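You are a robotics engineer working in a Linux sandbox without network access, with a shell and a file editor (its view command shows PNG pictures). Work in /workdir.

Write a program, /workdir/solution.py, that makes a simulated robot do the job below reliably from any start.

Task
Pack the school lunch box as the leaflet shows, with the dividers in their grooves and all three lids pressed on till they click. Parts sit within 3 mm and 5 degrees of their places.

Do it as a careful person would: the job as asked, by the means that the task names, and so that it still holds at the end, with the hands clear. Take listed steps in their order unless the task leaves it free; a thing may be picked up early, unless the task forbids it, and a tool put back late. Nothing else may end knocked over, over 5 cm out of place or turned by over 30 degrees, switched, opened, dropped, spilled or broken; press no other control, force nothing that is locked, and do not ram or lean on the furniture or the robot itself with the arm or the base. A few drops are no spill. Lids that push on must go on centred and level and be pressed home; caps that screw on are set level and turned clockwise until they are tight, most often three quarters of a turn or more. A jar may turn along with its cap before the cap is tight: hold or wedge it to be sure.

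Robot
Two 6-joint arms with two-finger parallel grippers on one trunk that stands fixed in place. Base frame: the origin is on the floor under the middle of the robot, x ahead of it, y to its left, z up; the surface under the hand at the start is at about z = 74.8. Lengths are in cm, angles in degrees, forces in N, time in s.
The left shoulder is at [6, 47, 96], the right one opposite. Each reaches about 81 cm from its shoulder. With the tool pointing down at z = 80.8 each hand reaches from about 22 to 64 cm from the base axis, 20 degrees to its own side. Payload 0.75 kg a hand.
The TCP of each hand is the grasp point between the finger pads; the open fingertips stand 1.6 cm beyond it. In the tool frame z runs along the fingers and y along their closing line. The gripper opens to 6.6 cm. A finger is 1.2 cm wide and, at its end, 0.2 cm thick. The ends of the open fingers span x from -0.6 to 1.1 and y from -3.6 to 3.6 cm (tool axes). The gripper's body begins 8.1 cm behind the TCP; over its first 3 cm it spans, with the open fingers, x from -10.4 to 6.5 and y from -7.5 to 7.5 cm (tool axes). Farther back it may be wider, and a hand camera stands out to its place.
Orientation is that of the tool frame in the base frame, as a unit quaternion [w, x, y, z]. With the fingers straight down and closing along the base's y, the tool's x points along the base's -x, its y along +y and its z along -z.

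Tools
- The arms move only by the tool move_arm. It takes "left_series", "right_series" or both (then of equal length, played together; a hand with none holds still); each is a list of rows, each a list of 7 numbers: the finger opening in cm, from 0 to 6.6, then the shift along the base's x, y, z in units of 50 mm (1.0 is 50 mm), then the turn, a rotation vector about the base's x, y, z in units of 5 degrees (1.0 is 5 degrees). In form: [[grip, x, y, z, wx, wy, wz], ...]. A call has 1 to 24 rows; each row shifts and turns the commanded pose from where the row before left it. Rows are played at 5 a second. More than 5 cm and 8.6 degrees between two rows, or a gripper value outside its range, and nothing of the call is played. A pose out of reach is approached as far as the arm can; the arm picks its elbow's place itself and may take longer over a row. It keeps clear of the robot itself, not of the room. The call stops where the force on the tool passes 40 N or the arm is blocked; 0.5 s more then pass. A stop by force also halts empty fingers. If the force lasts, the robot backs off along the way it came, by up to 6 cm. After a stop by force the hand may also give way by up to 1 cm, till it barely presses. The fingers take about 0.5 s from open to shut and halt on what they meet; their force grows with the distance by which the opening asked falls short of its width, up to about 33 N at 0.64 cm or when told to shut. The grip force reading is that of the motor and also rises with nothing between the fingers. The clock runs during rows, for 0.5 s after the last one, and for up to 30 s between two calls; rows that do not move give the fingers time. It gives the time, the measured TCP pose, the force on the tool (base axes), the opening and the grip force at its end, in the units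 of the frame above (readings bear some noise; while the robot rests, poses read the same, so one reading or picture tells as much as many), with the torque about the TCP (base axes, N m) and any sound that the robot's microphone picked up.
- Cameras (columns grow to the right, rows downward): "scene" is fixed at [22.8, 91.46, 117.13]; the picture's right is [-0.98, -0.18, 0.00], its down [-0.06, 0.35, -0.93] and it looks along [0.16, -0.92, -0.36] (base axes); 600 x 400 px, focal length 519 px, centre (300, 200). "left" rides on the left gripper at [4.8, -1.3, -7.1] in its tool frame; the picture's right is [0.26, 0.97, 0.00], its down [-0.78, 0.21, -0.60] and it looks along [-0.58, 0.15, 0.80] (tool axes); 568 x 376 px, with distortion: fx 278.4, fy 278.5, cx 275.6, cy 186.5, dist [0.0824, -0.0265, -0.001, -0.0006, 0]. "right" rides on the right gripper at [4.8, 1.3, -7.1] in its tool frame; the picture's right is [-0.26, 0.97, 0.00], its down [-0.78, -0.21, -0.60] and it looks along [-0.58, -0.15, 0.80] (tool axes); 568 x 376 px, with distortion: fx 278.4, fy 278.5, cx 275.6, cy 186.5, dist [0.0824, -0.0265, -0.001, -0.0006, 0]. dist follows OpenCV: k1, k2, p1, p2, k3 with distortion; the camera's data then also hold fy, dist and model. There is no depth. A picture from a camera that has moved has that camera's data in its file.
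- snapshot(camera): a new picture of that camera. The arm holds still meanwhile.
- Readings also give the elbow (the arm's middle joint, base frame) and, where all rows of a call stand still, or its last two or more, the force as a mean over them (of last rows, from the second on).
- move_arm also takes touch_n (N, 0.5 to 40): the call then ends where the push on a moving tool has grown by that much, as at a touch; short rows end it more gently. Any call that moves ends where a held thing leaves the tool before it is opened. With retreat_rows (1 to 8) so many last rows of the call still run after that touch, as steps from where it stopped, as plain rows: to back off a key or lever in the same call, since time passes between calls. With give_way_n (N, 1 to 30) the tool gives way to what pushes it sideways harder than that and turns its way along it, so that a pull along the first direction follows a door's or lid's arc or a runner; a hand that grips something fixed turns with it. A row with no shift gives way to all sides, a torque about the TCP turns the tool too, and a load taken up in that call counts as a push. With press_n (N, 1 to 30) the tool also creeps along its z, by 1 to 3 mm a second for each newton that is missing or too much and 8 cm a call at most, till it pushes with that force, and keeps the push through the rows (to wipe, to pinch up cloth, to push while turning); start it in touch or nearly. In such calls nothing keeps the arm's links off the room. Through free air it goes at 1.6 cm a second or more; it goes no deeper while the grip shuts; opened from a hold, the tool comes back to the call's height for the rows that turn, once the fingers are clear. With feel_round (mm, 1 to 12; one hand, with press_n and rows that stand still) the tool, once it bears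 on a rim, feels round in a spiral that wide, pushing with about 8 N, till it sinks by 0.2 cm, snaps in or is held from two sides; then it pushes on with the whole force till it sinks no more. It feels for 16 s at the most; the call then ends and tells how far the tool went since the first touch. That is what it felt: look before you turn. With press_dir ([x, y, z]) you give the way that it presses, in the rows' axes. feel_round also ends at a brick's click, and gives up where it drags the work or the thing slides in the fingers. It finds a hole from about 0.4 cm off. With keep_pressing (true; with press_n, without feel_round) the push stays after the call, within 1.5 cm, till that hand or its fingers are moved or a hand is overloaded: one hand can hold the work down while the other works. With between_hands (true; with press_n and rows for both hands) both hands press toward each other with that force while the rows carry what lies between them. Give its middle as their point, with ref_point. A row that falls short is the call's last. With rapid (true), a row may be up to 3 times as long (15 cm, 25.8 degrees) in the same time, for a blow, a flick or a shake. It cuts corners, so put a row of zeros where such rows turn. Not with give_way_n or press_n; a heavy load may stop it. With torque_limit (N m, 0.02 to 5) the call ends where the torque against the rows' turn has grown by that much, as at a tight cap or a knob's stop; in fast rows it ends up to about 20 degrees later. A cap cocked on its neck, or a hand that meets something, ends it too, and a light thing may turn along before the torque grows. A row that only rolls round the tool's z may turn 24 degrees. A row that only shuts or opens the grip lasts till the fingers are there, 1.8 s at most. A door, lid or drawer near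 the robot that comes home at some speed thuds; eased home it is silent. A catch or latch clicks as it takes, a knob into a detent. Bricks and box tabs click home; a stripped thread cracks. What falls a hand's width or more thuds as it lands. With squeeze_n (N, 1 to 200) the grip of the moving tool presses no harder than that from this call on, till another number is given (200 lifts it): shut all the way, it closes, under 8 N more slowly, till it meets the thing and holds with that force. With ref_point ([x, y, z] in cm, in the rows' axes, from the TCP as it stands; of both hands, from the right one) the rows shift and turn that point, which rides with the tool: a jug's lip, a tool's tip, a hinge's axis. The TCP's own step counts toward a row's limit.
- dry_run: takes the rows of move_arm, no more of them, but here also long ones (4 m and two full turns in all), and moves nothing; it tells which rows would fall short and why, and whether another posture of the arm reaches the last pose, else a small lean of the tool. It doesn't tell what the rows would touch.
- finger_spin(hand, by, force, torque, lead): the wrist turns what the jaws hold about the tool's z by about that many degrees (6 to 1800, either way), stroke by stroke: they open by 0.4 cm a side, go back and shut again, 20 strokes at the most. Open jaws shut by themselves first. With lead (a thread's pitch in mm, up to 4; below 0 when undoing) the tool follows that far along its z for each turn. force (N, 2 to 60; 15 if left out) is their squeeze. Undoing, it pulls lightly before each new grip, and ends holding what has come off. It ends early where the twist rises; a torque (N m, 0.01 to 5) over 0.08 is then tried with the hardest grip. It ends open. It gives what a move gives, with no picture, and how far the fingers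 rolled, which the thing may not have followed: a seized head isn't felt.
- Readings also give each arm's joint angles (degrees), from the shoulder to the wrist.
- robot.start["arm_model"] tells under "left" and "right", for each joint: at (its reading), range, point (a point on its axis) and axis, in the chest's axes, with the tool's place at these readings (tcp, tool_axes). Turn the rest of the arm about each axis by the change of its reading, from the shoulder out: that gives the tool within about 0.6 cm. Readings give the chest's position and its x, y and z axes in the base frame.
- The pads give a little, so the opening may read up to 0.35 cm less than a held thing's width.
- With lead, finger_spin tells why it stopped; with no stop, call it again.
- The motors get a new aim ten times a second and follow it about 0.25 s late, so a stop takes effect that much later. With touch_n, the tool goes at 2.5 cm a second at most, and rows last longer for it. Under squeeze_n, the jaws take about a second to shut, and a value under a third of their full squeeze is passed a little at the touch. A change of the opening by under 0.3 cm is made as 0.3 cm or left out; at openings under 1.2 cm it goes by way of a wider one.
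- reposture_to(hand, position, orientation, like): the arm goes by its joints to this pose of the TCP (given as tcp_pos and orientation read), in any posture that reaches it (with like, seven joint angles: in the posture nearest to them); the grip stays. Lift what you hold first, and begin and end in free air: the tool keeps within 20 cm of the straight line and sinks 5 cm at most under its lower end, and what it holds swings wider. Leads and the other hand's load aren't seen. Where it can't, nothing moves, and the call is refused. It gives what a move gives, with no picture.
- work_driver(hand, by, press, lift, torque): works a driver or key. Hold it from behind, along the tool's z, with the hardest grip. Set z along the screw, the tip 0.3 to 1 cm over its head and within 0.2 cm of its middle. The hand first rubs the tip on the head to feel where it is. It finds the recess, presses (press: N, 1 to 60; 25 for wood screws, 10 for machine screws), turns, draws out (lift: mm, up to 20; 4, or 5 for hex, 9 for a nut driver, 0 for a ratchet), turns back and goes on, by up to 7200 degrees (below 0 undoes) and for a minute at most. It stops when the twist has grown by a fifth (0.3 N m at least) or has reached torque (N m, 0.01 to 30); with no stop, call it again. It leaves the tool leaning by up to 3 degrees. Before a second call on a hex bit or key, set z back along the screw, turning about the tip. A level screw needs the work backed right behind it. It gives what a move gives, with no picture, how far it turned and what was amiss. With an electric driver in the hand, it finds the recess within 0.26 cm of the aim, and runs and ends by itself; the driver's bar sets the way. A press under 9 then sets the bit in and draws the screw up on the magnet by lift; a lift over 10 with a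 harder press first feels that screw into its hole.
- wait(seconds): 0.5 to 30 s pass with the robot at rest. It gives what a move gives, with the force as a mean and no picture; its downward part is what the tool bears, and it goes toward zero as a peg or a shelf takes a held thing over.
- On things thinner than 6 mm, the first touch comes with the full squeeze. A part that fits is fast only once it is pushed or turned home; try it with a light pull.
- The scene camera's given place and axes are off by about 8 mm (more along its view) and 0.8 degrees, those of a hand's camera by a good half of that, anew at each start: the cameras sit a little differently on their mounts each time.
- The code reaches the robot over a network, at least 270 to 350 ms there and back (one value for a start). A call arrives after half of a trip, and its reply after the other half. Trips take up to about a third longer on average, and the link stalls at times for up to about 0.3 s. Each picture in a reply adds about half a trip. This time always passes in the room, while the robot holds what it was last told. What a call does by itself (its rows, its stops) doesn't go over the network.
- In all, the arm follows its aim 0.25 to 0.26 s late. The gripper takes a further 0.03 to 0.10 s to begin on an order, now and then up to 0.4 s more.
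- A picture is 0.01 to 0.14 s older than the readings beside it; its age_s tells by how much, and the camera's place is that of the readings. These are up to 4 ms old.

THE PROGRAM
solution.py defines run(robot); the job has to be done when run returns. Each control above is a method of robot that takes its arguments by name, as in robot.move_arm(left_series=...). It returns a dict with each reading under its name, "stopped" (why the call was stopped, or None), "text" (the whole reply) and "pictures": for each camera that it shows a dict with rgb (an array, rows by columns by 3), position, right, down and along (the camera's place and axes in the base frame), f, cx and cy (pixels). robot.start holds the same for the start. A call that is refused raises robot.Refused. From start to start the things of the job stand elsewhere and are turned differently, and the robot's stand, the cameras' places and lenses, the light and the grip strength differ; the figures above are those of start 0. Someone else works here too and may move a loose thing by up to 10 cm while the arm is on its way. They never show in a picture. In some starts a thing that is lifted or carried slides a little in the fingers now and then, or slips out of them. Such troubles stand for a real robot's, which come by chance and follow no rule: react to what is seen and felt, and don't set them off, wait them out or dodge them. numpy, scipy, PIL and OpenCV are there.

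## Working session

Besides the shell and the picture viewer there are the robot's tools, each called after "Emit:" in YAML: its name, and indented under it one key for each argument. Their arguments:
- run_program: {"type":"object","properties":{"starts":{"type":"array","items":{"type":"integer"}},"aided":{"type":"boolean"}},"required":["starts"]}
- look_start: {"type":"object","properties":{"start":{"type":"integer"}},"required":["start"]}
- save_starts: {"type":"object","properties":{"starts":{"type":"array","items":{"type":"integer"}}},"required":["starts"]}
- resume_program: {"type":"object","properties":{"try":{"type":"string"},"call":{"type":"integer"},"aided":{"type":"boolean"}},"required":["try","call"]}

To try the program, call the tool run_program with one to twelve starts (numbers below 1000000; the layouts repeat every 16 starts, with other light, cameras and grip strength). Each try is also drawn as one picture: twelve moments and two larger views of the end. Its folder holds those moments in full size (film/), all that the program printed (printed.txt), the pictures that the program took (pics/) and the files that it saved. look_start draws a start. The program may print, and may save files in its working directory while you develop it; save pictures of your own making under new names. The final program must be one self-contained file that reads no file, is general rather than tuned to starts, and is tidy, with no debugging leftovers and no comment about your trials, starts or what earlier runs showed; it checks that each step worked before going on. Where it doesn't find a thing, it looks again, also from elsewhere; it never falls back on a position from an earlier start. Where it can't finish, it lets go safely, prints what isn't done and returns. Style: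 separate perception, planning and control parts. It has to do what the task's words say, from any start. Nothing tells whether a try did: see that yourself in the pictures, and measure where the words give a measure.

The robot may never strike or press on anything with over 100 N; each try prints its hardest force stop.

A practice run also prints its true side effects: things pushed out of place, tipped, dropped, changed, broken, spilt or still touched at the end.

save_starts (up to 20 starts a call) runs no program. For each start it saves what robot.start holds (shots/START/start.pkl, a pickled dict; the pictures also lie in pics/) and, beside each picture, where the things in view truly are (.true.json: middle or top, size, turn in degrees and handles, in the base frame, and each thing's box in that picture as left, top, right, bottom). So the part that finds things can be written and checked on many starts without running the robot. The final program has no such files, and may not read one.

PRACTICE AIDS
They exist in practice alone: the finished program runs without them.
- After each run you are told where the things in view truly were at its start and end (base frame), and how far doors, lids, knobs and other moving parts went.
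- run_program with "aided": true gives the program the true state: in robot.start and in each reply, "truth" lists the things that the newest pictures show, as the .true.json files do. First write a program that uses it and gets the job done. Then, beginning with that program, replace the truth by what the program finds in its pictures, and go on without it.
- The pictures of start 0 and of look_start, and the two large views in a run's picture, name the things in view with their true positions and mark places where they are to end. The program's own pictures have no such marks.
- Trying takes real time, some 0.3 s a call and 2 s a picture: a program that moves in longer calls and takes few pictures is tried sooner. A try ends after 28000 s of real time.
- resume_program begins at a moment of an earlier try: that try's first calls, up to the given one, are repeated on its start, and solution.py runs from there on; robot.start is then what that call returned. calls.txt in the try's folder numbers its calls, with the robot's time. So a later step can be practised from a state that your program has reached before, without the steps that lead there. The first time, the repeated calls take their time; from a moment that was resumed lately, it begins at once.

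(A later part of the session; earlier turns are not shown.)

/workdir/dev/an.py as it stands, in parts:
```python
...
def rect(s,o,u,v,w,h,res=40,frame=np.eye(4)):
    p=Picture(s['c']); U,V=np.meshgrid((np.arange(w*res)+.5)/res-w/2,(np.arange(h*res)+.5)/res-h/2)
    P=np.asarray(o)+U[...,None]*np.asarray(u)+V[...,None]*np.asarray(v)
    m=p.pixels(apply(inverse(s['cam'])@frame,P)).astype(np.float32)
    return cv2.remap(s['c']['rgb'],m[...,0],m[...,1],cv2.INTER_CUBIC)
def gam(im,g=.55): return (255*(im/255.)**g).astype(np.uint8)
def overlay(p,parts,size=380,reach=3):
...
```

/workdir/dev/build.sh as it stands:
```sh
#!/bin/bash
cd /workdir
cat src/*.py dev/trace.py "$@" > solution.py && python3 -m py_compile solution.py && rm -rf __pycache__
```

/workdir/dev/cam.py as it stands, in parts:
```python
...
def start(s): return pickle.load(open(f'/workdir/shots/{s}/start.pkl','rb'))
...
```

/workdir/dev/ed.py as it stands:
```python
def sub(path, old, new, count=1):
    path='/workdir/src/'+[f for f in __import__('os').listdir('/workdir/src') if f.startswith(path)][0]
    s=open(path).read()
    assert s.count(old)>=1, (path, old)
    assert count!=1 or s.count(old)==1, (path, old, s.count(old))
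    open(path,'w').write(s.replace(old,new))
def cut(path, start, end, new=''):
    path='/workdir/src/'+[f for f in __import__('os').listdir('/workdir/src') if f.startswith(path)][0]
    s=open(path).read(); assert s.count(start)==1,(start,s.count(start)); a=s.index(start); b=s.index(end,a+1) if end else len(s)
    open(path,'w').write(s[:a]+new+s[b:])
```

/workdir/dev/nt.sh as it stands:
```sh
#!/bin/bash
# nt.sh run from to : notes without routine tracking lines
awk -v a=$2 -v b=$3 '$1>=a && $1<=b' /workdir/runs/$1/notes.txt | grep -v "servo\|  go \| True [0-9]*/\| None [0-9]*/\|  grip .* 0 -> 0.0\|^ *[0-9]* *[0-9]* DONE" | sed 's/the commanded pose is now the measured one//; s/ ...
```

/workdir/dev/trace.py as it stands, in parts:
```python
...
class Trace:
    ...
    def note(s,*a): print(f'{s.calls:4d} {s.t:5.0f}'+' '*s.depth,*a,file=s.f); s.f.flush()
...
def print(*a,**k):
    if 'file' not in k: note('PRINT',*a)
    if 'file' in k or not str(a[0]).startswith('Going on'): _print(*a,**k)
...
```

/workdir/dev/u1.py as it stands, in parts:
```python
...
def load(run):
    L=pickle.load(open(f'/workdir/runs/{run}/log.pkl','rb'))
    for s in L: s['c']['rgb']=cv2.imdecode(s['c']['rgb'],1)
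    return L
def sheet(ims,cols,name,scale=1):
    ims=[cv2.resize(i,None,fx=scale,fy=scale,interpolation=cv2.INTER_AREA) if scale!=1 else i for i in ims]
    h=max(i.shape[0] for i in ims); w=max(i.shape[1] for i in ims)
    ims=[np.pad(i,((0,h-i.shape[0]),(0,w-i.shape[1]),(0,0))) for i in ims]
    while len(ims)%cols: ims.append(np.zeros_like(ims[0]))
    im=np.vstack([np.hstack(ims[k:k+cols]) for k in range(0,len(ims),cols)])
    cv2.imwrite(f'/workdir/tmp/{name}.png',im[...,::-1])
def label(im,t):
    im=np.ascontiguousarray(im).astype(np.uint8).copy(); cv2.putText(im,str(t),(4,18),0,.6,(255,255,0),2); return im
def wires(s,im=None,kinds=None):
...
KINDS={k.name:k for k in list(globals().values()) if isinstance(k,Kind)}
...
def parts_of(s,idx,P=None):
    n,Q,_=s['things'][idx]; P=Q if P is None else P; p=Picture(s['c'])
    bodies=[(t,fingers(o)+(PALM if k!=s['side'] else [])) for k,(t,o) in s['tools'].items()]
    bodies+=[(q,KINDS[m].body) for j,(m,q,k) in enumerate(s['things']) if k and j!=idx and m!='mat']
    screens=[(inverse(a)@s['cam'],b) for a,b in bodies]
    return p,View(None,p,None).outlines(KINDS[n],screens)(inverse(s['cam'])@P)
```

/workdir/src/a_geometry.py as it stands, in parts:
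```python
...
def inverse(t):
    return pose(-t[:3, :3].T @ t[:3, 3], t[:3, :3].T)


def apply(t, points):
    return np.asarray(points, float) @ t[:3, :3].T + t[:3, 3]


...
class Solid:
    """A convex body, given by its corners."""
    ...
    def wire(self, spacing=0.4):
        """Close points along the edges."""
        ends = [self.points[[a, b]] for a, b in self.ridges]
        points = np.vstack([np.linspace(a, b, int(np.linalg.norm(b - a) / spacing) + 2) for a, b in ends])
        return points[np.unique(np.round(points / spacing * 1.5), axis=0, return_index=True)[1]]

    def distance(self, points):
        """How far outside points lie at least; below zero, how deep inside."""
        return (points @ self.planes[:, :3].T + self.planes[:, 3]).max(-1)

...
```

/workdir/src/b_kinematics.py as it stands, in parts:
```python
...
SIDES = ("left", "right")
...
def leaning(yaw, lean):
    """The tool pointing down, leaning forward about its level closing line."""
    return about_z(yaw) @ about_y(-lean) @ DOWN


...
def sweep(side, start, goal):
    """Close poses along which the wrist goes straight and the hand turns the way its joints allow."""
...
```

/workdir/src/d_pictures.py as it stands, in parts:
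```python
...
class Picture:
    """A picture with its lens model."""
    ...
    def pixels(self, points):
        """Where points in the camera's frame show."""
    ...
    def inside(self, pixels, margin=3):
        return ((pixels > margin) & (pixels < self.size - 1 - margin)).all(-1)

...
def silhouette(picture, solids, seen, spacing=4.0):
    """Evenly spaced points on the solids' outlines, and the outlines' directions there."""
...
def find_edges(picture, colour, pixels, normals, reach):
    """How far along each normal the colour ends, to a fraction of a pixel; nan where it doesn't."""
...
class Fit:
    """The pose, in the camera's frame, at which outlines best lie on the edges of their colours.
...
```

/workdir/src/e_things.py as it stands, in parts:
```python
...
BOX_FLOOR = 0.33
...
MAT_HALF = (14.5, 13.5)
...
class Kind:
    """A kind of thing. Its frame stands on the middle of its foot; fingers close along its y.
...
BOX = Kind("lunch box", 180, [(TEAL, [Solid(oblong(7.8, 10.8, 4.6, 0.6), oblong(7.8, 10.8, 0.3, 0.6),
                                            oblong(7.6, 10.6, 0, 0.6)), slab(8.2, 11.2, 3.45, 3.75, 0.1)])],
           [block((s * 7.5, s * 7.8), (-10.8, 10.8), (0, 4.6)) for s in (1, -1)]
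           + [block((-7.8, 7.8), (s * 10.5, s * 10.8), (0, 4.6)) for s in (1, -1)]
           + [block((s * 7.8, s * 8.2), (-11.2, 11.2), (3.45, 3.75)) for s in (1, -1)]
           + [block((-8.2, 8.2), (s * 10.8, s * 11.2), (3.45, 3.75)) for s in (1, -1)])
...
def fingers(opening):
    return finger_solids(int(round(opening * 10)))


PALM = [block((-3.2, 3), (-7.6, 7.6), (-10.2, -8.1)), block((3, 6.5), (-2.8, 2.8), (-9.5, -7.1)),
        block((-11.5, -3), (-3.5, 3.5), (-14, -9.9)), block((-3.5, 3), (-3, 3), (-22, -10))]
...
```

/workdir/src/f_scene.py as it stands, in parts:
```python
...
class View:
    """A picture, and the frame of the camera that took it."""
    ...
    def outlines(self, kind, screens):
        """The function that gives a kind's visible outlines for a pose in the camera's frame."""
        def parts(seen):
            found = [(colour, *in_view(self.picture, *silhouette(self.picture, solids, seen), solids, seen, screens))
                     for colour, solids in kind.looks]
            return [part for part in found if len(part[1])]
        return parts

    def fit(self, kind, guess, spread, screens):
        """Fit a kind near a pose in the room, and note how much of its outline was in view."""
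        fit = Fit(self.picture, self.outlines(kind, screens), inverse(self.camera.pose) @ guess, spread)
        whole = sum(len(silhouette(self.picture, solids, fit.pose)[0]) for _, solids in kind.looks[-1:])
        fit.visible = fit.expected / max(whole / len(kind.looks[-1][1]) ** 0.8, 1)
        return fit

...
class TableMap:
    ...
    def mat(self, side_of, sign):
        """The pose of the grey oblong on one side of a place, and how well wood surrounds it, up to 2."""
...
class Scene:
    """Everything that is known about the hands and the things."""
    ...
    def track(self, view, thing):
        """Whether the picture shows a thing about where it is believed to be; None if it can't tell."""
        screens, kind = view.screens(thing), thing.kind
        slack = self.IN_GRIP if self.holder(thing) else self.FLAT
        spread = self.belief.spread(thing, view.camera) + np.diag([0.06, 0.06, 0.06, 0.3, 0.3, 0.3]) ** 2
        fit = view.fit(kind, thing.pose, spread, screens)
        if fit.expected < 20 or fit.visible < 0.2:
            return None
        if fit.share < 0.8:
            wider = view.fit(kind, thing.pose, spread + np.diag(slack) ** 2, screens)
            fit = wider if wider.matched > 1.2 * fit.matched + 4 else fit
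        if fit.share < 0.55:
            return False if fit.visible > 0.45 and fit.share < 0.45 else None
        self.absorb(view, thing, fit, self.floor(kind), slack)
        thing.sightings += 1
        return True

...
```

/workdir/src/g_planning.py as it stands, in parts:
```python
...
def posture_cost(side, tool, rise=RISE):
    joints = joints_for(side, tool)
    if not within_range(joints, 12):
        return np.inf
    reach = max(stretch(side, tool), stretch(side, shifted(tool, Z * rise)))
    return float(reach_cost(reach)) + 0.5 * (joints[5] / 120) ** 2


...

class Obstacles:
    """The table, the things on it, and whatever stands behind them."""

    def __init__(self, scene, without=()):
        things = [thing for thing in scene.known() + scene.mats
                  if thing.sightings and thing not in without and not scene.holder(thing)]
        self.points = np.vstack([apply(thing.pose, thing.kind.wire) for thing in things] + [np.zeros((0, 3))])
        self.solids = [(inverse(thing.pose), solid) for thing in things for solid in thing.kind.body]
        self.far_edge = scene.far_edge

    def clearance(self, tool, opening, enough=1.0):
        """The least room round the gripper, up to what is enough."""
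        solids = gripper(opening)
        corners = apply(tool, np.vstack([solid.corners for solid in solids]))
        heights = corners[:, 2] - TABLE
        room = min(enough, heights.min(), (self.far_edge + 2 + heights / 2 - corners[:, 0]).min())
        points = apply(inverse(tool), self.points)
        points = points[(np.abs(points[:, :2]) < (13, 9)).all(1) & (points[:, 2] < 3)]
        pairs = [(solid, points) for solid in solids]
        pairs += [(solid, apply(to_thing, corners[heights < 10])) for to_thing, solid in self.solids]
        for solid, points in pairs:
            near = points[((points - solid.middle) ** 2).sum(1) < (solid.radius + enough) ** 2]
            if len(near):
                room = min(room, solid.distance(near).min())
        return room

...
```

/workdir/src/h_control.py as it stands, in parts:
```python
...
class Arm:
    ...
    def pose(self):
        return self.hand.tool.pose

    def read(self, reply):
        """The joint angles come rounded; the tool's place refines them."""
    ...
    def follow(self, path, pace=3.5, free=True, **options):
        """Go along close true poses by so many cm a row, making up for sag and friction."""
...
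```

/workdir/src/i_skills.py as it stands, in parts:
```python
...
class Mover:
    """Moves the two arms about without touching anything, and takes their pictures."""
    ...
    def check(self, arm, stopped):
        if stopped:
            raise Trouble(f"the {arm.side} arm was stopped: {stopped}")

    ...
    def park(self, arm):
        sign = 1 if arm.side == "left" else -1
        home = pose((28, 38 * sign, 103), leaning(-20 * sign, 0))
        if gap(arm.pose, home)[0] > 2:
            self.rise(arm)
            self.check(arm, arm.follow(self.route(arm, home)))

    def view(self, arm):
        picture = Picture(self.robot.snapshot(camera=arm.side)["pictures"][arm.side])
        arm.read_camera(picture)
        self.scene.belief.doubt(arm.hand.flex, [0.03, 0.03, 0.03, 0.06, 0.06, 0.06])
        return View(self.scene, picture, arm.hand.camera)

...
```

```bash
cd /workdir && cat > dev/x7.py <<'EOF'
def _run(robot):
    sc=Scene([]); M=Mover(robot,sc)
    b=[t for t in robot.start['truth'] if t['name']=='teal lunch box'][0]['centre']
    for arm in M.arms.values(): M.park(arm)
    side,sign=('right',-1) if b[1]>0 else ('left',1)
    arm=M.arms[side]
    for p,yaw,lean in [((28,40,110),0,0),((38,22,108),60,10),((46,24,108),90,20),((30,58,112),-30,10),((42,45,113),0,0)]:
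        T=pose((p[0],p[1]*sign,p[2]),leaning(yaw*sign,lean))
        if posture_cost(side,T,0)==np.inf: note('skip',p); continue
        M.check(arm,arm.follow(sweep(side,arm.pose,T))); M.view(arm)
EOF
bash dev/build.sh dev/x7.py
```

```text
(no output)
```

Emit:
run_program:
  starts: [1,10]
  aided: true

```text
start 1: the program ran to its end; ended at 24 s after 10 calls; force stops 0; side effects: none; picture: runs/015_start1/film.png
truly, at the start (base frame, cm): teal lunch box middle [46.2, 13.8, 77.1], turned -90.0 degrees; long divider middle [34.7, 48.8, 78.0], turned 0.0 degrees; short divider middle [34.4, 34.6, 78.0], turned 0.0 degrees; long divider middle [39.0, 48.8, 78.0], turned 0.0 degrees; short divider middle [38.7, 34.6, 78.0], turned 0.0 degrees; freezer block middle [56.5, -10.6, 76.8], turned 0.0 degrees; sandwich quarter middle [31.6, -3.4, 77.4], turned -43.0 degrees; sandwich quarter middle [30.5, -31.3, 77.1], turned 174.0 degrees; purple snack pot middle [48.0, -6.6, 78.5], turned -90.0 degrees; yellow snack pot middle [48.0, -16.4, 78.5], turned -90.0 degrees; satsuma middle [40.6, -12.1, 78.0], turned -90.0 degrees; chocolate muffin middle [32.3, -16.7, 78.3], turned -159.0 degrees; purple pot lid middle [56.6, -26.2, 76.6], turned -90.0 degrees; yellow pot lid middle [48.1, -26.2, 76.6], turned -90.0 degrees; lunch box lid middle [51.4, 43.8, 78.5], turned -90.0 degrees; grey snack board middle [45.2, -16.4, 75.4], turned -90.0 degrees
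truly, at the end (base frame, cm): teal lunch box middle [46.2, 13.8, 77.1], turned -90.0 degrees; long divider middle [34.7, 48.8, 78.0], turned 0.0 degrees; short divider middle [34.4, 34.6, 78.0], turned 0.0 degrees; long divider middle [39.0, 48.8, 78.0], turned 0.0 degrees; short divider middle [38.7, 34.6, 78.0], turned 0.0 degrees; freezer block middle [56.5, -10.6, 76.8], turned 0.0 degrees; sandwich quarter middle [31.6, -3.4, 77.4], turned -43.0 degrees; sandwich quarter middle [30.5, -31.3, 77.1], turned 174.0 degrees; purple snack pot middle [48.0, -6.6, 78.5], turned -90.0 degrees; yellow snack pot middle [48.0, -16.4, 78.5], turned -90.0 degrees; satsuma middle [40.6, -12.1, 78.0], turned -90.0 degrees; chocolate muffin middle [32.3, -16.7, 78.3], turned -159.0 degrees; purple pot lid middle [56.6, -26.2, 76.6], turned -90.0 degrees; yellow pot lid middle [48.1, -26.2, 76.6], turned -90.0 degrees; lunch box lid middle [51.4, 43.8, 78.5], turned -90.0 degrees; white draining board middle [46.2, 43.8, 76.0], turned -90.0 degrees

start 10: the program ran to its end; ended at 23 s after 10 calls; force stops 0; side effects: none; picture: runs/015_start10/film.png
truly, at the start (base frame, cm): teal lunch box middle [51.2, -6.2, 77.1], turned -90.0 degrees; long divider middle [39.7, 28.8, 78.0], turned 0.0 degrees; short divider middle [39.4, 14.6, 78.0], turned 0.0 degrees; long divider middle [44.0, 28.8, 78.0], turned 0.0 degrees; short divider middle [43.7, 14.6, 78.0], turned 0.0 degrees; freezer block middle [62.5, -30.4, 76.8], turned 0.0 degrees; sandwich quarter middle [37.8, -17.0, 76.2], turned -172.0 degrees; sandwich quarter middle [37.4, -51.1, 77.0], turned 90.0 degrees; purple snack pot middle [38.0, -25.0, 78.5], turned 78.0 degrees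; yellow snack pot middle [54.0, -36.2, 78.5], turned -90.0 degrees; satsuma middle [46.6, -31.9, 78.0], turned -90.0 degrees; chocolate muffin middle [46.6, -40.5, 78.3], turned -90.0 degrees; purple pot lid middle [38.2, -35.6, 76.6], turned 169.0 degrees; yellow pot lid middle [54.0, -46.0, 76.6], turned -90.0 degrees; lunch box lid middle [56.4, 23.8, 78.5], turned -90.0 degrees; grey snack board middle [51.2, -36.2, 75.4], turned -90.0 degrees
truly, at the end (base frame, cm): teal lunch box middle [51.2, -6.2, 77.1], turned -90.0 degrees; long divider middle [39.7, 28.8, 78.0], turned 0.0 degrees; short divider middle [39.4, 14.6, 78.0], turned 0.0 degrees; long divider middle [44.0, 28.8, 78.0], turned 0.0 degrees; short divider middle [43.7, 14.6, 78.0], turned 0.0 degrees; freezer block middle [62.5, -30.4, 76.8], turned 0.0 degrees; sandwich quarter middle [37.8, -17.0, 76.2], turned -172.0 degrees; sandwich quarter middle [37.4, -51.1, 77.0], turned 90.0 degrees; purple snack pot middle [38.0, -25.0, 78.5], turned 78.0 degrees; yellow snack pot middle [54.0, -36.2, 78.5], turned -90.0 degrees; satsuma middle [46.6, -31.9, 78.0], turned -90.0 degrees; chocolate muffin middle [46.6, -40.5, 78.3], turned -90.0 degrees; purple pot lid middle [38.2, -35.6, 76.6], turned 169.0 degrees; yellow pot lid middle [54.0, -46.0, 76.6], turned -90.0 degrees; lunch box lid middle [56.4, 23.8, 78.5], turned -90.0 degrees; grey snack board middle [51.2, -36.2, 75.4], turned -90.0 degrees
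```

```bash
cd /workdir && python3 - <<'EOF'
exec(open('/workdir/dev/u1.py').read())
ims=[]
for run,x0,y0,sign in (('015_start1',46.2,13.8,-1),('015_start10',51.2,-6.2,1)):
    L=load(run)
    for i,s in enumerate(L):
        p=Picture(s['c']); im=s['c']['rgb'].copy()
        def seg(a,b,c):
            P=np.linspace(a,b,40)*[1,sign,1]+[x0,y0,0]; A=apply(inverse(s['cam']),P); A=A[A[:,2]>2]
            for x in p.pixels(A):
                if abs(x).max()<2000: cv2.circle(im,tuple(np.round(x).astype(int).tolist()),1,c,-1)
        seg((-5,50,75),(-5,57,101),(255,0,0)); seg((-5,57,101),(38,57,101),(255,0,0)); seg((-5,50,75),(38,50,75),(0,0,255))
        ims.append(label(im,f'{run} {i}'))
sheet(ims,4,'a',.65)
EOF
```

```text
(no output)
```

View /workdir/tmp/a.png

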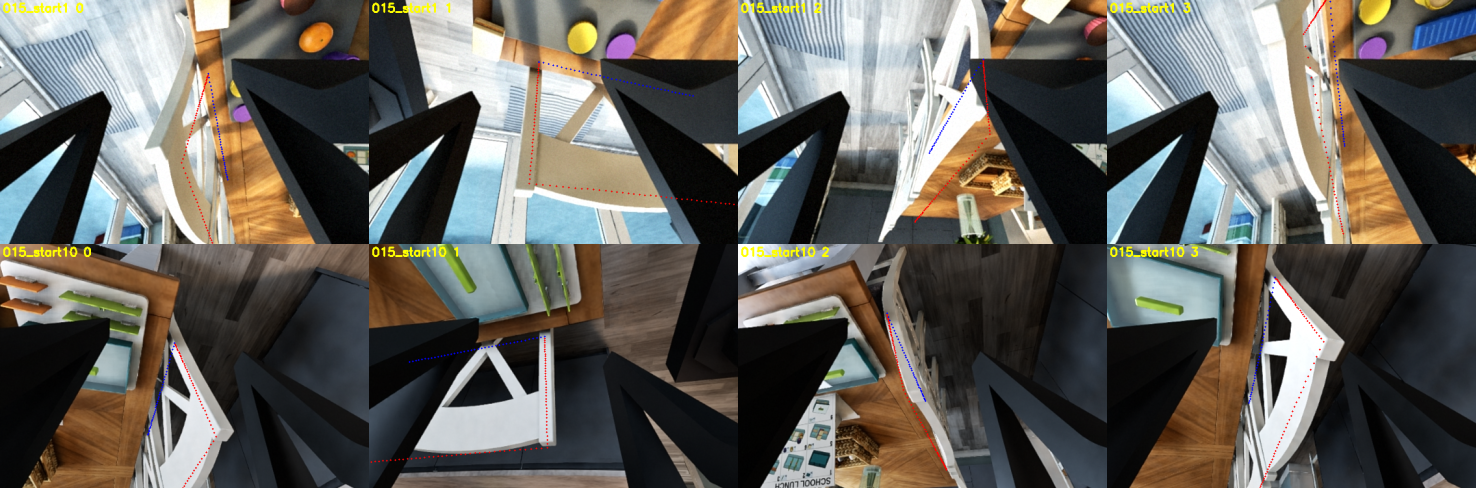

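```bash
cd /workdir && python3 - <<'EOF'
import sys; sys.path.insert(0,'dev')
from ed import *
sub('g_','''class Obstacles:
    """The table, the things on it, and whatever stands behind them."""
''','''def chair_back(mat, sign):
    """The room that a chair may take which is pushed in at the table's end beyond a mat."""
    inner = MAT_HALF[1] + 6
    corners = [(x, sign * y, z) for x in (-8, 60) for y, z in [(inner, 0), (inner + 7, 27), (60, 27), (60, 0)]]
    return Solid(apply(mat.pose, corners))


class Obstacles:
    """The table, the things on it, and whatever stands behind and beside them."""
    PALM_WIRE = np.vstack([solid.wire(3.0) for solid in PALM])
''')
sub('g_','''        self.far_edge = scene.far_edge

''','''        self.far_edge = scene.far_edge
        self.chairs = [chair_back(mat, sign) for mat, sign in zip(scene.mats, (1, -1)) if mat.sightings]

''')
sub('g_','''        points = apply(inverse(tool), self.points)
''','''        for chair in self.chairs:
            room = min(room, chair.distance(np.r_[corners, apply(tool, self.PALM_WIRE)]).min() - 2)
        points = apply(inverse(tool), self.points)
''')
EOF
for s in 0 2 9; do bash dev/nt.sh 011_start$s 20 60 | grep -A3 -m1 " drag"; done
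python3 - <<'EOF'
exec(open('/workdir/dev/u1.py').read())
ims=[]
for run in ('011_start0','011_start2','011_start9'):
    L=load(run); N=open(f'runs/{run}/notes.txt').read().split('\n'); c=int([l for l in N if ' drag ' in l][0].split()[0])
    for i,s in enumerate(L):
        if c<s['call']<=c+4:
            p,parts=parts_of(s,0); n=sum(len(q[1]) for q in parts); whole=sum(len(silhouette(p,so,inverse(s['cam'])@s['things'][0][1])[0]) for _,so in BOX.looks)
            print(run,i,n,whole); ims.append(label(wires(s,kinds=['lunch box']),i))
sheet(ims[:6],3,'a',.8)
EOF
```

```text
 40 153 drag P[36.5 -0.24 74.8 ]
 43 162 !! drag Trouble("the lunch box isn't where it should be")
 43 162 PRINT Going on after a mishap: the lunch box isn't where it should be.
 43 162 look_around [lunch box] [46.63 3.76 74.77]
 47 183 drag P[41. 0.71 74.8 ]
 50 192 !! drag Trouble("the lunch box isn't where it should be")
 50 192 PRINT Going on after a mishap: the lunch box isn't where it should be.
 50 192 look_around [lunch box] [51.45 4.71 74.78]
 37 162 drag P[36. -0.14 74.8 ]
 41 178 !! drag Trouble("the lunch box isn't where it should be")
 41 178 PRINT Going on after a mishap: the lunch box isn't where it should be.
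 41 178 look_around [lunch box] [46.42 -6.14 74.77]
011_start0 27 69 1000
011_start0 28 77 1806
011_start2 33 59 1332
011_start2 34 69 2597
011_start9 33 72 699
011_start9 34 78 1036
```

View /workdir/tmp/a.png

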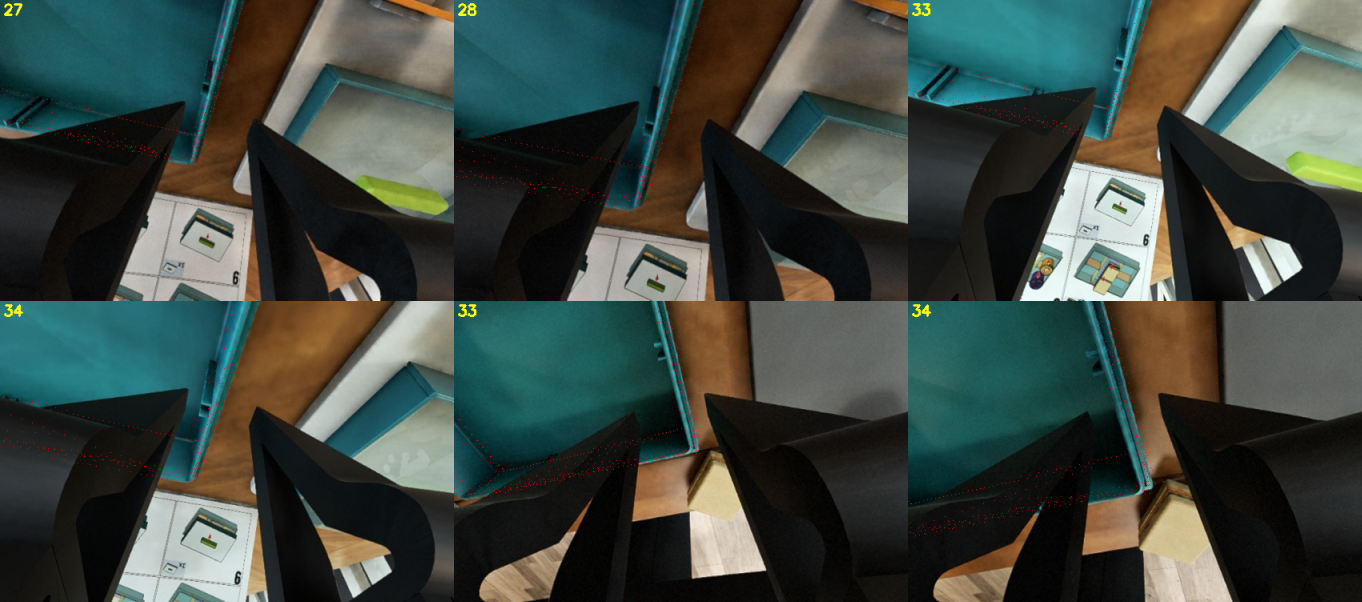

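```bash
cd /workdir && python3 - <<'EOF'
import sys; sys.path.insert(0,'dev')
from ed import *
sub('f_','if fit.expected < 20 or fit.visible < 0.2:','if fit.expected < (20 if fit.visible > 0.2 else 55):')
EOF
for s in 1 10 13; do echo == $s; grep -n "freezer" runs/011_start$s/notes.txt | grep "INSPECT\|DONE\|slide\|set_down" | cut -c1-170; done
python3 - <<'EOF'
exec(open('/workdir/dev/u1.py').read())
ims=[]
for run in ('011_start1','011_start13'):
    L=load(run); N=open(f'runs/{run}/notes.txt').read().split('\n'); cs=[int(l.split()[0]) for l in N if 'INSPECT freezer' in l]
    for c in cs[:1]:
        I=[i for i,s in enumerate(L) if s['call']<=c][-2:]
        for i in I:
            s=L[i]; B=s['things'][0][1]
            ims.append(label(gam(rect(s,(0,0,BOX_FLOOR+1.55),X,-Y,18,10,35,B),.7),f'{run} {i}'))
    for i in (20,21,22,23,24,25,26,27,28):
        s=L[i]
        if s['things'][5][2]>1:
            a=apply(inverse(s['cam']),s['things'][5][1][:3,3]); 
            if Picture(s['c']).inside(Picture(s['c']).pixels(a),60) and len(ims)%3: ims.append(label(gam(rect(s,(0,0,1.55),X,-Y,18,10,35,s['things'][5][1]),.7),f'{run} {i}'))
sheet(ims,3,'a',.8)
EOF
```

```text
== 1
152: 192   689  !! set_down Trouble("the freezer block isn't where it should be")
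184: 228   828 INSPECT freezer block true [0.  0.1 1.2] foot 0.4 y92 t0 est [0.21 0.09 1.14] y0.3 t0.6
185: 228   828 slide freezer block [0.   0.   1.55] [-0.2 -0.1 -0. ]
188: 241   869  INSPECT freezer block true [ 0.2 -0.2  1.2] foot 0.4 y92 t0 est [ 0.72 -0.15  1.06] y0.5 t0.6
189: 241   869 slide freezer block [0.   0.   1.55] [-0.72  0.12  0.  ]
193: 254   911  INSPECT freezer block true [-0.11 -0.4   1.2 ] foot 0.4 y92 t0 est [ 0.33 -0.1   0.92] y1.1 t0.9
194: 254   911 slide freezer block [0.   0.   1.55] [-0.33  0.08  0.  ]
198: 267   952  INSPECT freezer block true [-0.11 -0.5   1.2 ] foot 0.4 y92 t0 est [ 0.31 -0.22  0.93] y1.1 t1.0
199: 267   952 slide freezer block [0.   0.   1.55] [-0.31  0.2   0.  ]
203: 280   993  INSPECT freezer block true [-0.11 -0.5   1.2 ] foot 0.4 y92 t0 est [ 0.23 -0.23  0.94] y1.2 t1.1
204: 280   993 DONE freezer block true [-0.11 -0.5   1.2 ] foot 0.4 y92 t0 est [ 0.23 -0.23  0.94] y1.2 t1.1
== 10
== 13
190: 200   722 INSPECT freezer block true [0.  0.  1.2] foot 0.4 y-89 t0 est [0.51 0.   1.16] y0.3 t0.1
191: 200   722 slide freezer block [0.   0.   1.55] [-0.51 -0.01 -0.  ]
196: 213   763  INSPECT freezer block true [-0.1 -0.4  1.2] foot 0.4 y-89 t0 est [ 0.42 -0.29  1.13] y0.2 t0.2
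197: 213   763 slide freezer block [0.   0.   1.55] [-0.42  0.29 -0.  ]
202: 226   805  INSPECT freezer block true [-0.1 -0.6  1.2] foot 0.4 y-89 t0 est [ 0.   -0.48  1.08] y-0.1 t0.3
203: 226   805 slide freezer block [0.   0.   1.55] [-0.01  0.48  0.  ]
209: 239   846  INSPECT freezer block true [-0.1 -0.4  1.2] foot 0.4 y-89 t0 est [-0.07 -0.36  1.11] y0.1 t0.3
210: 239   846 slide freezer block [0.   0.   1.55] [ 0.07  0.36 -0.  ]
217: 252   887  INSPECT freezer block true [ 0.1 -0.7  1.2] foot 0.4 y-90 t0 est [ 0.53 -0.84  1.15] y-0.2 t0.2
218: 252   887 DONE freezer block true [ 0.1 -0.7  1.2] foot 0.4 y-90 t0 est [ 0.53 -0.84  1.15] y-0.2 t0.2
```

View /workdir/tmp/a.png

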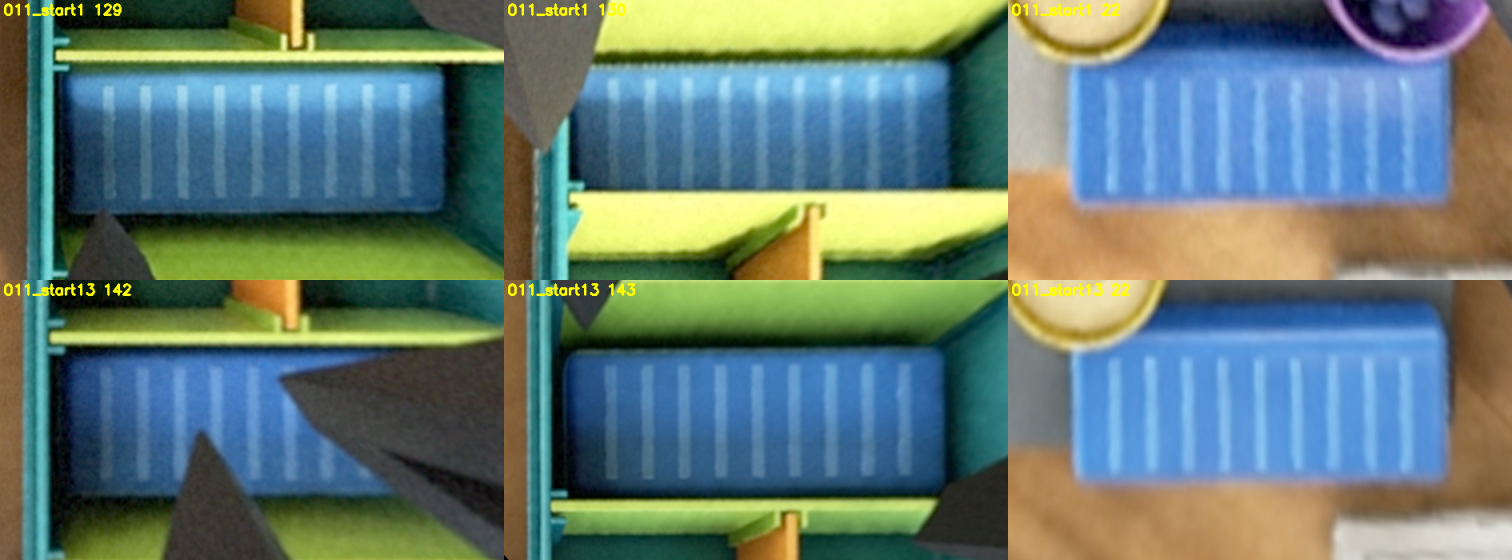

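```bash
cd /workdir && for s in 1 13; do echo == $s; grep "INSPECT sandwich\|INSPECT muffin\|INSPECT satsuma\|INSPECT .*pot" runs/011_start$s/notes.txt | sed 's/  */ /g' | cut -c1-150; done
python3 - <<'EOF'
exec(open('/workdir/dev/u1.py').read())
ims=[]
for run in ('011_start1','011_start13'):
    L=load(run); N=open(f'runs/{run}/notes.txt').read().split('\n')
    for name,idx in (('sandwich',(6,7)),('muffin',(12,)),('satsuma',(13,))):
        cs=[int(l.split()[0]) for l in N if 'INSPECT '+name in l]
        for c in cs[:1]:
            I=[i for i,s in enumerate(L) if s['call']<=c][-2:]
            for i in I:
                s=L[i]; B=s['things'][0][1]; k=min(idx,key=lambda k:np.linalg.norm((s['things'][k][1]-B)[:3,3]))
                p,parts=parts_of(s,k); ims.append(label(overlay(p,parts,330),f'{run[4:]} {i}'))
sheet(ims,4,'a')
EOF
```

```text
== 1
 301 1066 INSPECT sandwich true [3.6 0.24 3.4 ] foot 2.0 y91 t0 est [3.65 0.17 3.41] y-0.3 t0.1
 319 1134 INSPECT sandwich true [3.61 0.34 3.4 ] foot 2.0 y91 t0 est [3.67 0.26 3.41] y-0.1 t0.1
 358 1271 INSPECT sandwich true [-3.3 0.16 3.4 ] foot 2.0 y-89 t0 est [-3.31 0.2 3.37] y-0.0 t0.1
 373 1325 INSPECT sandwich true [-3.8 0.07 3.4 ] foot 2.0 y-89 t0 est [-3.74 0.15 3.33] y-0.0 t0.1
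 389 1387 INSPECT sandwich true [-3.9 0.17 3.4 ] foot 2.0 y-89 t0 est [-3.78 0.37 3.26] y-0.2 t0.1
 413 1476 INSPECT purple pot true [3.9 7.1 2.9] foot 0.4 y-133 t0 est [4. 7.1 2.94] y-89.8 t0.1
 436 1558 INSPECT yellow pot true [-3.9 7. 2.9] foot 0.4 y-105 t0 est [-3.84 7.03 2.94] y60.0 t0.2
 468 1664 INSPECT purple pot lid true [3.9 7.2 5.5] foot 4.9 y-29 t0 est [3.93 7.14 5.59] y-44.8 t0.2
 483 1707 INSPECT purple pot lid true [3.9 7.3 5.4] foot 4.8 y-29 t0 est [3.88 7.21 5.55] y-44.9 t0.4
 516 1822 INSPECT yellow pot lid true [-3.8 7. 5.5] foot 4.9 y109 t0 est [-3.84 7.01 5.59] y59.9 t0.5
 531 1865 INSPECT yellow pot lid true [-3.8 7.1 5.4] foot 4.8 y109 t0 est [-3.89 7.13 5.52] y59.9 t0.7
 553 1945 INSPECT muffin true [ 3.4 -7. 2.7] foot 0.4 y-174 t0 est [ 3.62 -7.02 2.79] y44.9 t0.2
 571 2015 INSPECT muffin true [ 4.1 -7. 2.7] foot 0.4 y-176 t0 est [ 4.14 -7.16 2.81] y-45.0 t0.2
 589 2082 INSPECT muffin true [ 4. -6.9 2.7] foot 0.4 y-177 t0 est [ 4.02 -7.04 2.8 ] y-44.7 t0.2
 610 2156 INSPECT satsuma true [-3.6 -7. 2.4] foot 0.4 y-90 t0 est [-3.59 -7.09 2.56] y45.3 t0.0
== 13
 274 965 INSPECT sandwich true [3.7 0. 3.4] foot 2.0 y-90 t0 est [3.7 0.01 3.37] y-0.1 t0.1
 292 1030 INSPECT sandwich true [3.8 0.2 3.4] foot 2.0 y-89 t0 est [3.83 0.18 3.35] y0.2 t0.1
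 311 1101 INSPECT sandwich true [3.7 0.1 3.4] foot 2.0 y-90 t0 est [3.76 0.06 3.35] y179.7 t0.0
 329 1166 INSPECT sandwich true [3.8 0.23 3.4 ] foot 2.0 y-89 t0 est [3.91 0.27 3.34] y0.0 t0.2
 355 1262 INSPECT sandwich true [-3.5 -0.04 3.4 ] foot 2.0 y90 t0 est [-3.46 -0.09 3.32] y-0.3 t0.0
 381 1356 INSPECT purple pot true [4. 6.7 2.9] foot 0.4 y1 t0 est [4.13 6.77 2.99] y-59.5 t0.5
 398 1413 INSPECT purple pot true [4.2 6.8 2.9] foot 0.4 y1 t0 est [4.19 6.95 2.98] y-44.5 t0.1
 416 1475 INSPECT purple pot true [4.18 6.87 2.9 ] foot 0.4 y1 t0 est [4.28 6.87 2.87] y-44.1 t0.1
 434 1538 INSPECT purple pot true [4.2 6.9 2.9] foot 0.4 y1 t0 est [4.21 6.84 2.87] y-44.0 t0.1
 452 1600 INSPECT purple pot true [3.78 6.97 2.9 ] foot 0.4 y0 t0 est [3.92 7.07 2.97] y-43.8 t0.2
 475 1682 INSPECT yellow pot true [-3.72 7.04 2.9 ] foot 0.4 y-76 t0 est [-3.75 7.14 2.97] y59.7 t0.1
 496 1758 INSPECT purple pot lid true [3.78 6.97 5.5 ] foot 4.9 y-14 t0 est [3.75 7.11 5.52] y61.2 t0.6
 509 1798 INSPECT purple pot lid true [3.78 7.07 5.4 ] foot 4.8 y-14 t0 est [3.63 7.14 5.48] y61.3 t0.8
 527 1864 INSPECT yellow pot lid true [-3.43 7.24 5.5 ] foot 4.9 y-36 t0 est [-3.54 7.3 5.6 ] y59.5 t0.3
 540 1903 INSPECT yellow pot lid true [-3.33 7.34 5.4 ] foot 4.8 y-36 t0 est [-3.46 7.39 5.53] y59.7 t0.7
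 562 1980 INSPECT muffin true [ 3.14 -7.75 2.7 ] foot 0.4 y-74 t0 est [ 3.25 -7.72 2.78] y45.3 t0.2
 585 2090 INSPECT satsuma true [-3.78 -7.07 2.4 ] foot 0.4 y-152 t0 est [-3.69 -7.15 2.62] y119.9 t0.1
```

View /workdir/tmp/a.png

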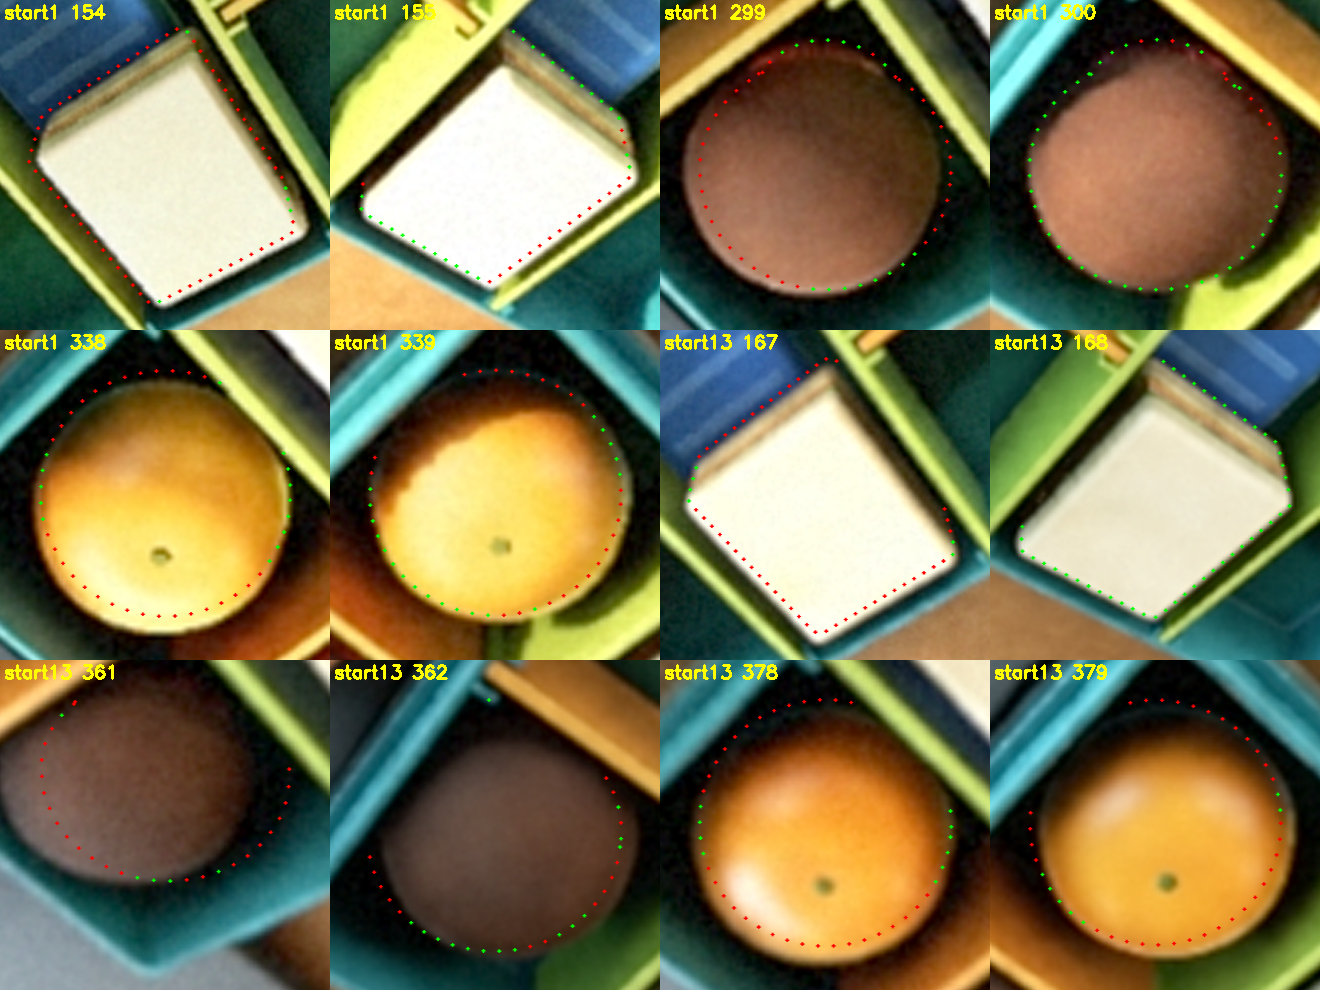

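```bash
cd /workdir && python3 - <<'EOF'
exec(open('/workdir/dev/u1.py').read())
def squashed(kind,w,bulge=0):
    f=w/(2*kind.wire[:,1].max()); g=1+bulge*(1-f)
    return Kind(kind.name,kind.period,[(c,[Solid(s.corners*[g,f,1]) for s in ss]) for c,ss in kind.looks])
ims=[]
for run in ('011_start1',):
    L=load(run); N=open(f'runs/{run}/notes.txt').read().split('\n')
    for name,idx in (('sandwich',(6,7)),('muffin',(12,)),('satsuma',(13,))):
        I=[int(l.split('#')[1].split()[0]) for l in N if '#' in l and f' {name} True' in l]
        J=[I[k] for k in (0,2,3,4)]
        for i in J:
            s=L[i]; side,k=min(((sd,k) for sd in SIDES for k in idx),key=lambda a:np.linalg.norm((s['things'][a[1]][1]-s['tools'][a[0]][0])[:3,3]))
            o=s['tools'][side][1]; K0=KINDS[name]; out=[]
            bodies=[(t,fingers(o_)+(PALM if k_!=s['side'] else [])) for k_,(t,o_) in s['tools'].items()]
            screens=[(inverse(a)@s['cam'],b) for a,b in bodies]; p=Picture(s['c']); V=View(None,p,None)
            for w in (o-.1,o+.1,o+.3,2*K0.wire[:,1].max()):
                K=squashed(K0,w); f=Fit(p,V.outlines(K,screens),inverse(s['cam'])@s['things'][k][1],np.diag([.2,.2,.2,1,2,1])**2)
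                parts=V.outlines(K,screens)(f.pose); e=np.concatenate([find_edges(p,c,x,n,3) for c,P,x,n in parts]) if parts else np.zeros(1)
                out.append('%.1f:%d/%d %.2f'%(w,f.matched,f.expected,np.nanmean(np.minimum(abs(e),2))))
                if w==o+.1: ims.append(label(overlay(p,parts,330),f'{i} {s["side"][0]}{side[0]} {o}'))
            print(name,i,s['side'],side,o,*out)
sheet(ims,4,'a')
EOF
```

```text
sandwich 31 left left 4.6 4.5:98/144 0.41 4.7:99/135 0.40 4.9:92/130 0.41 5.2:80/132 0.27
sandwich 146 left left 4.67 4.6:134/150 0.40 4.8:122/136 0.39 5.0:113/134 0.53 5.2:98/138 0.22
sandwich 147 right left 4.67 4.6:39/45 0.20 4.8:40/45 0.21 5.0:38/45 0.38 5.2:37/45 0.49
sandwich 148 left left 4.67 4.6:132/151 0.38 4.8:123/136 0.37 5.0:114/135 0.55 5.2:98/145 0.44
muffin 288 left right 4.75 4.7:32/35 0.35 4.8:34/34 0.32 5.0:35/35 0.30 5.4:35/35 0.40
muffin 291 right right 4.75 4.7:81/129 1.03 4.8:95/125 0.73 5.0:103/121 0.73 5.4:67/114 1.10
muffin 293 right right 4.75 4.7:80/130 0.82 4.8:93/125 0.73 5.0:93/120 0.75 5.4:57/112 1.12
muffin 297 right right 4.75 4.7:86/130 0.90 4.8:97/125 0.73 5.0:97/122 0.77 5.4:68/111 1.08
satsuma 109 right right 5.13 5.0:85/129 0.97 5.2:121/125 0.41 5.4:100/124 0.77 5.4:102/123 0.67
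satsuma 329 right right 5.17 5.1:106/130 0.68 5.3:119/125 0.46 5.5:103/124 0.71 5.4:106/124 0.61
satsuma 330 right right 5.17 5.1:89/133 0.83 5.3:94/125 0.74 5.5:81/123 0.90 5.4:86/124 0.81
satsuma 331 left right 5.17 5.1:30/30 0.29 5.3:30/30 0.27 5.5:30/30 0.27 5.4:30/30 0.27
```

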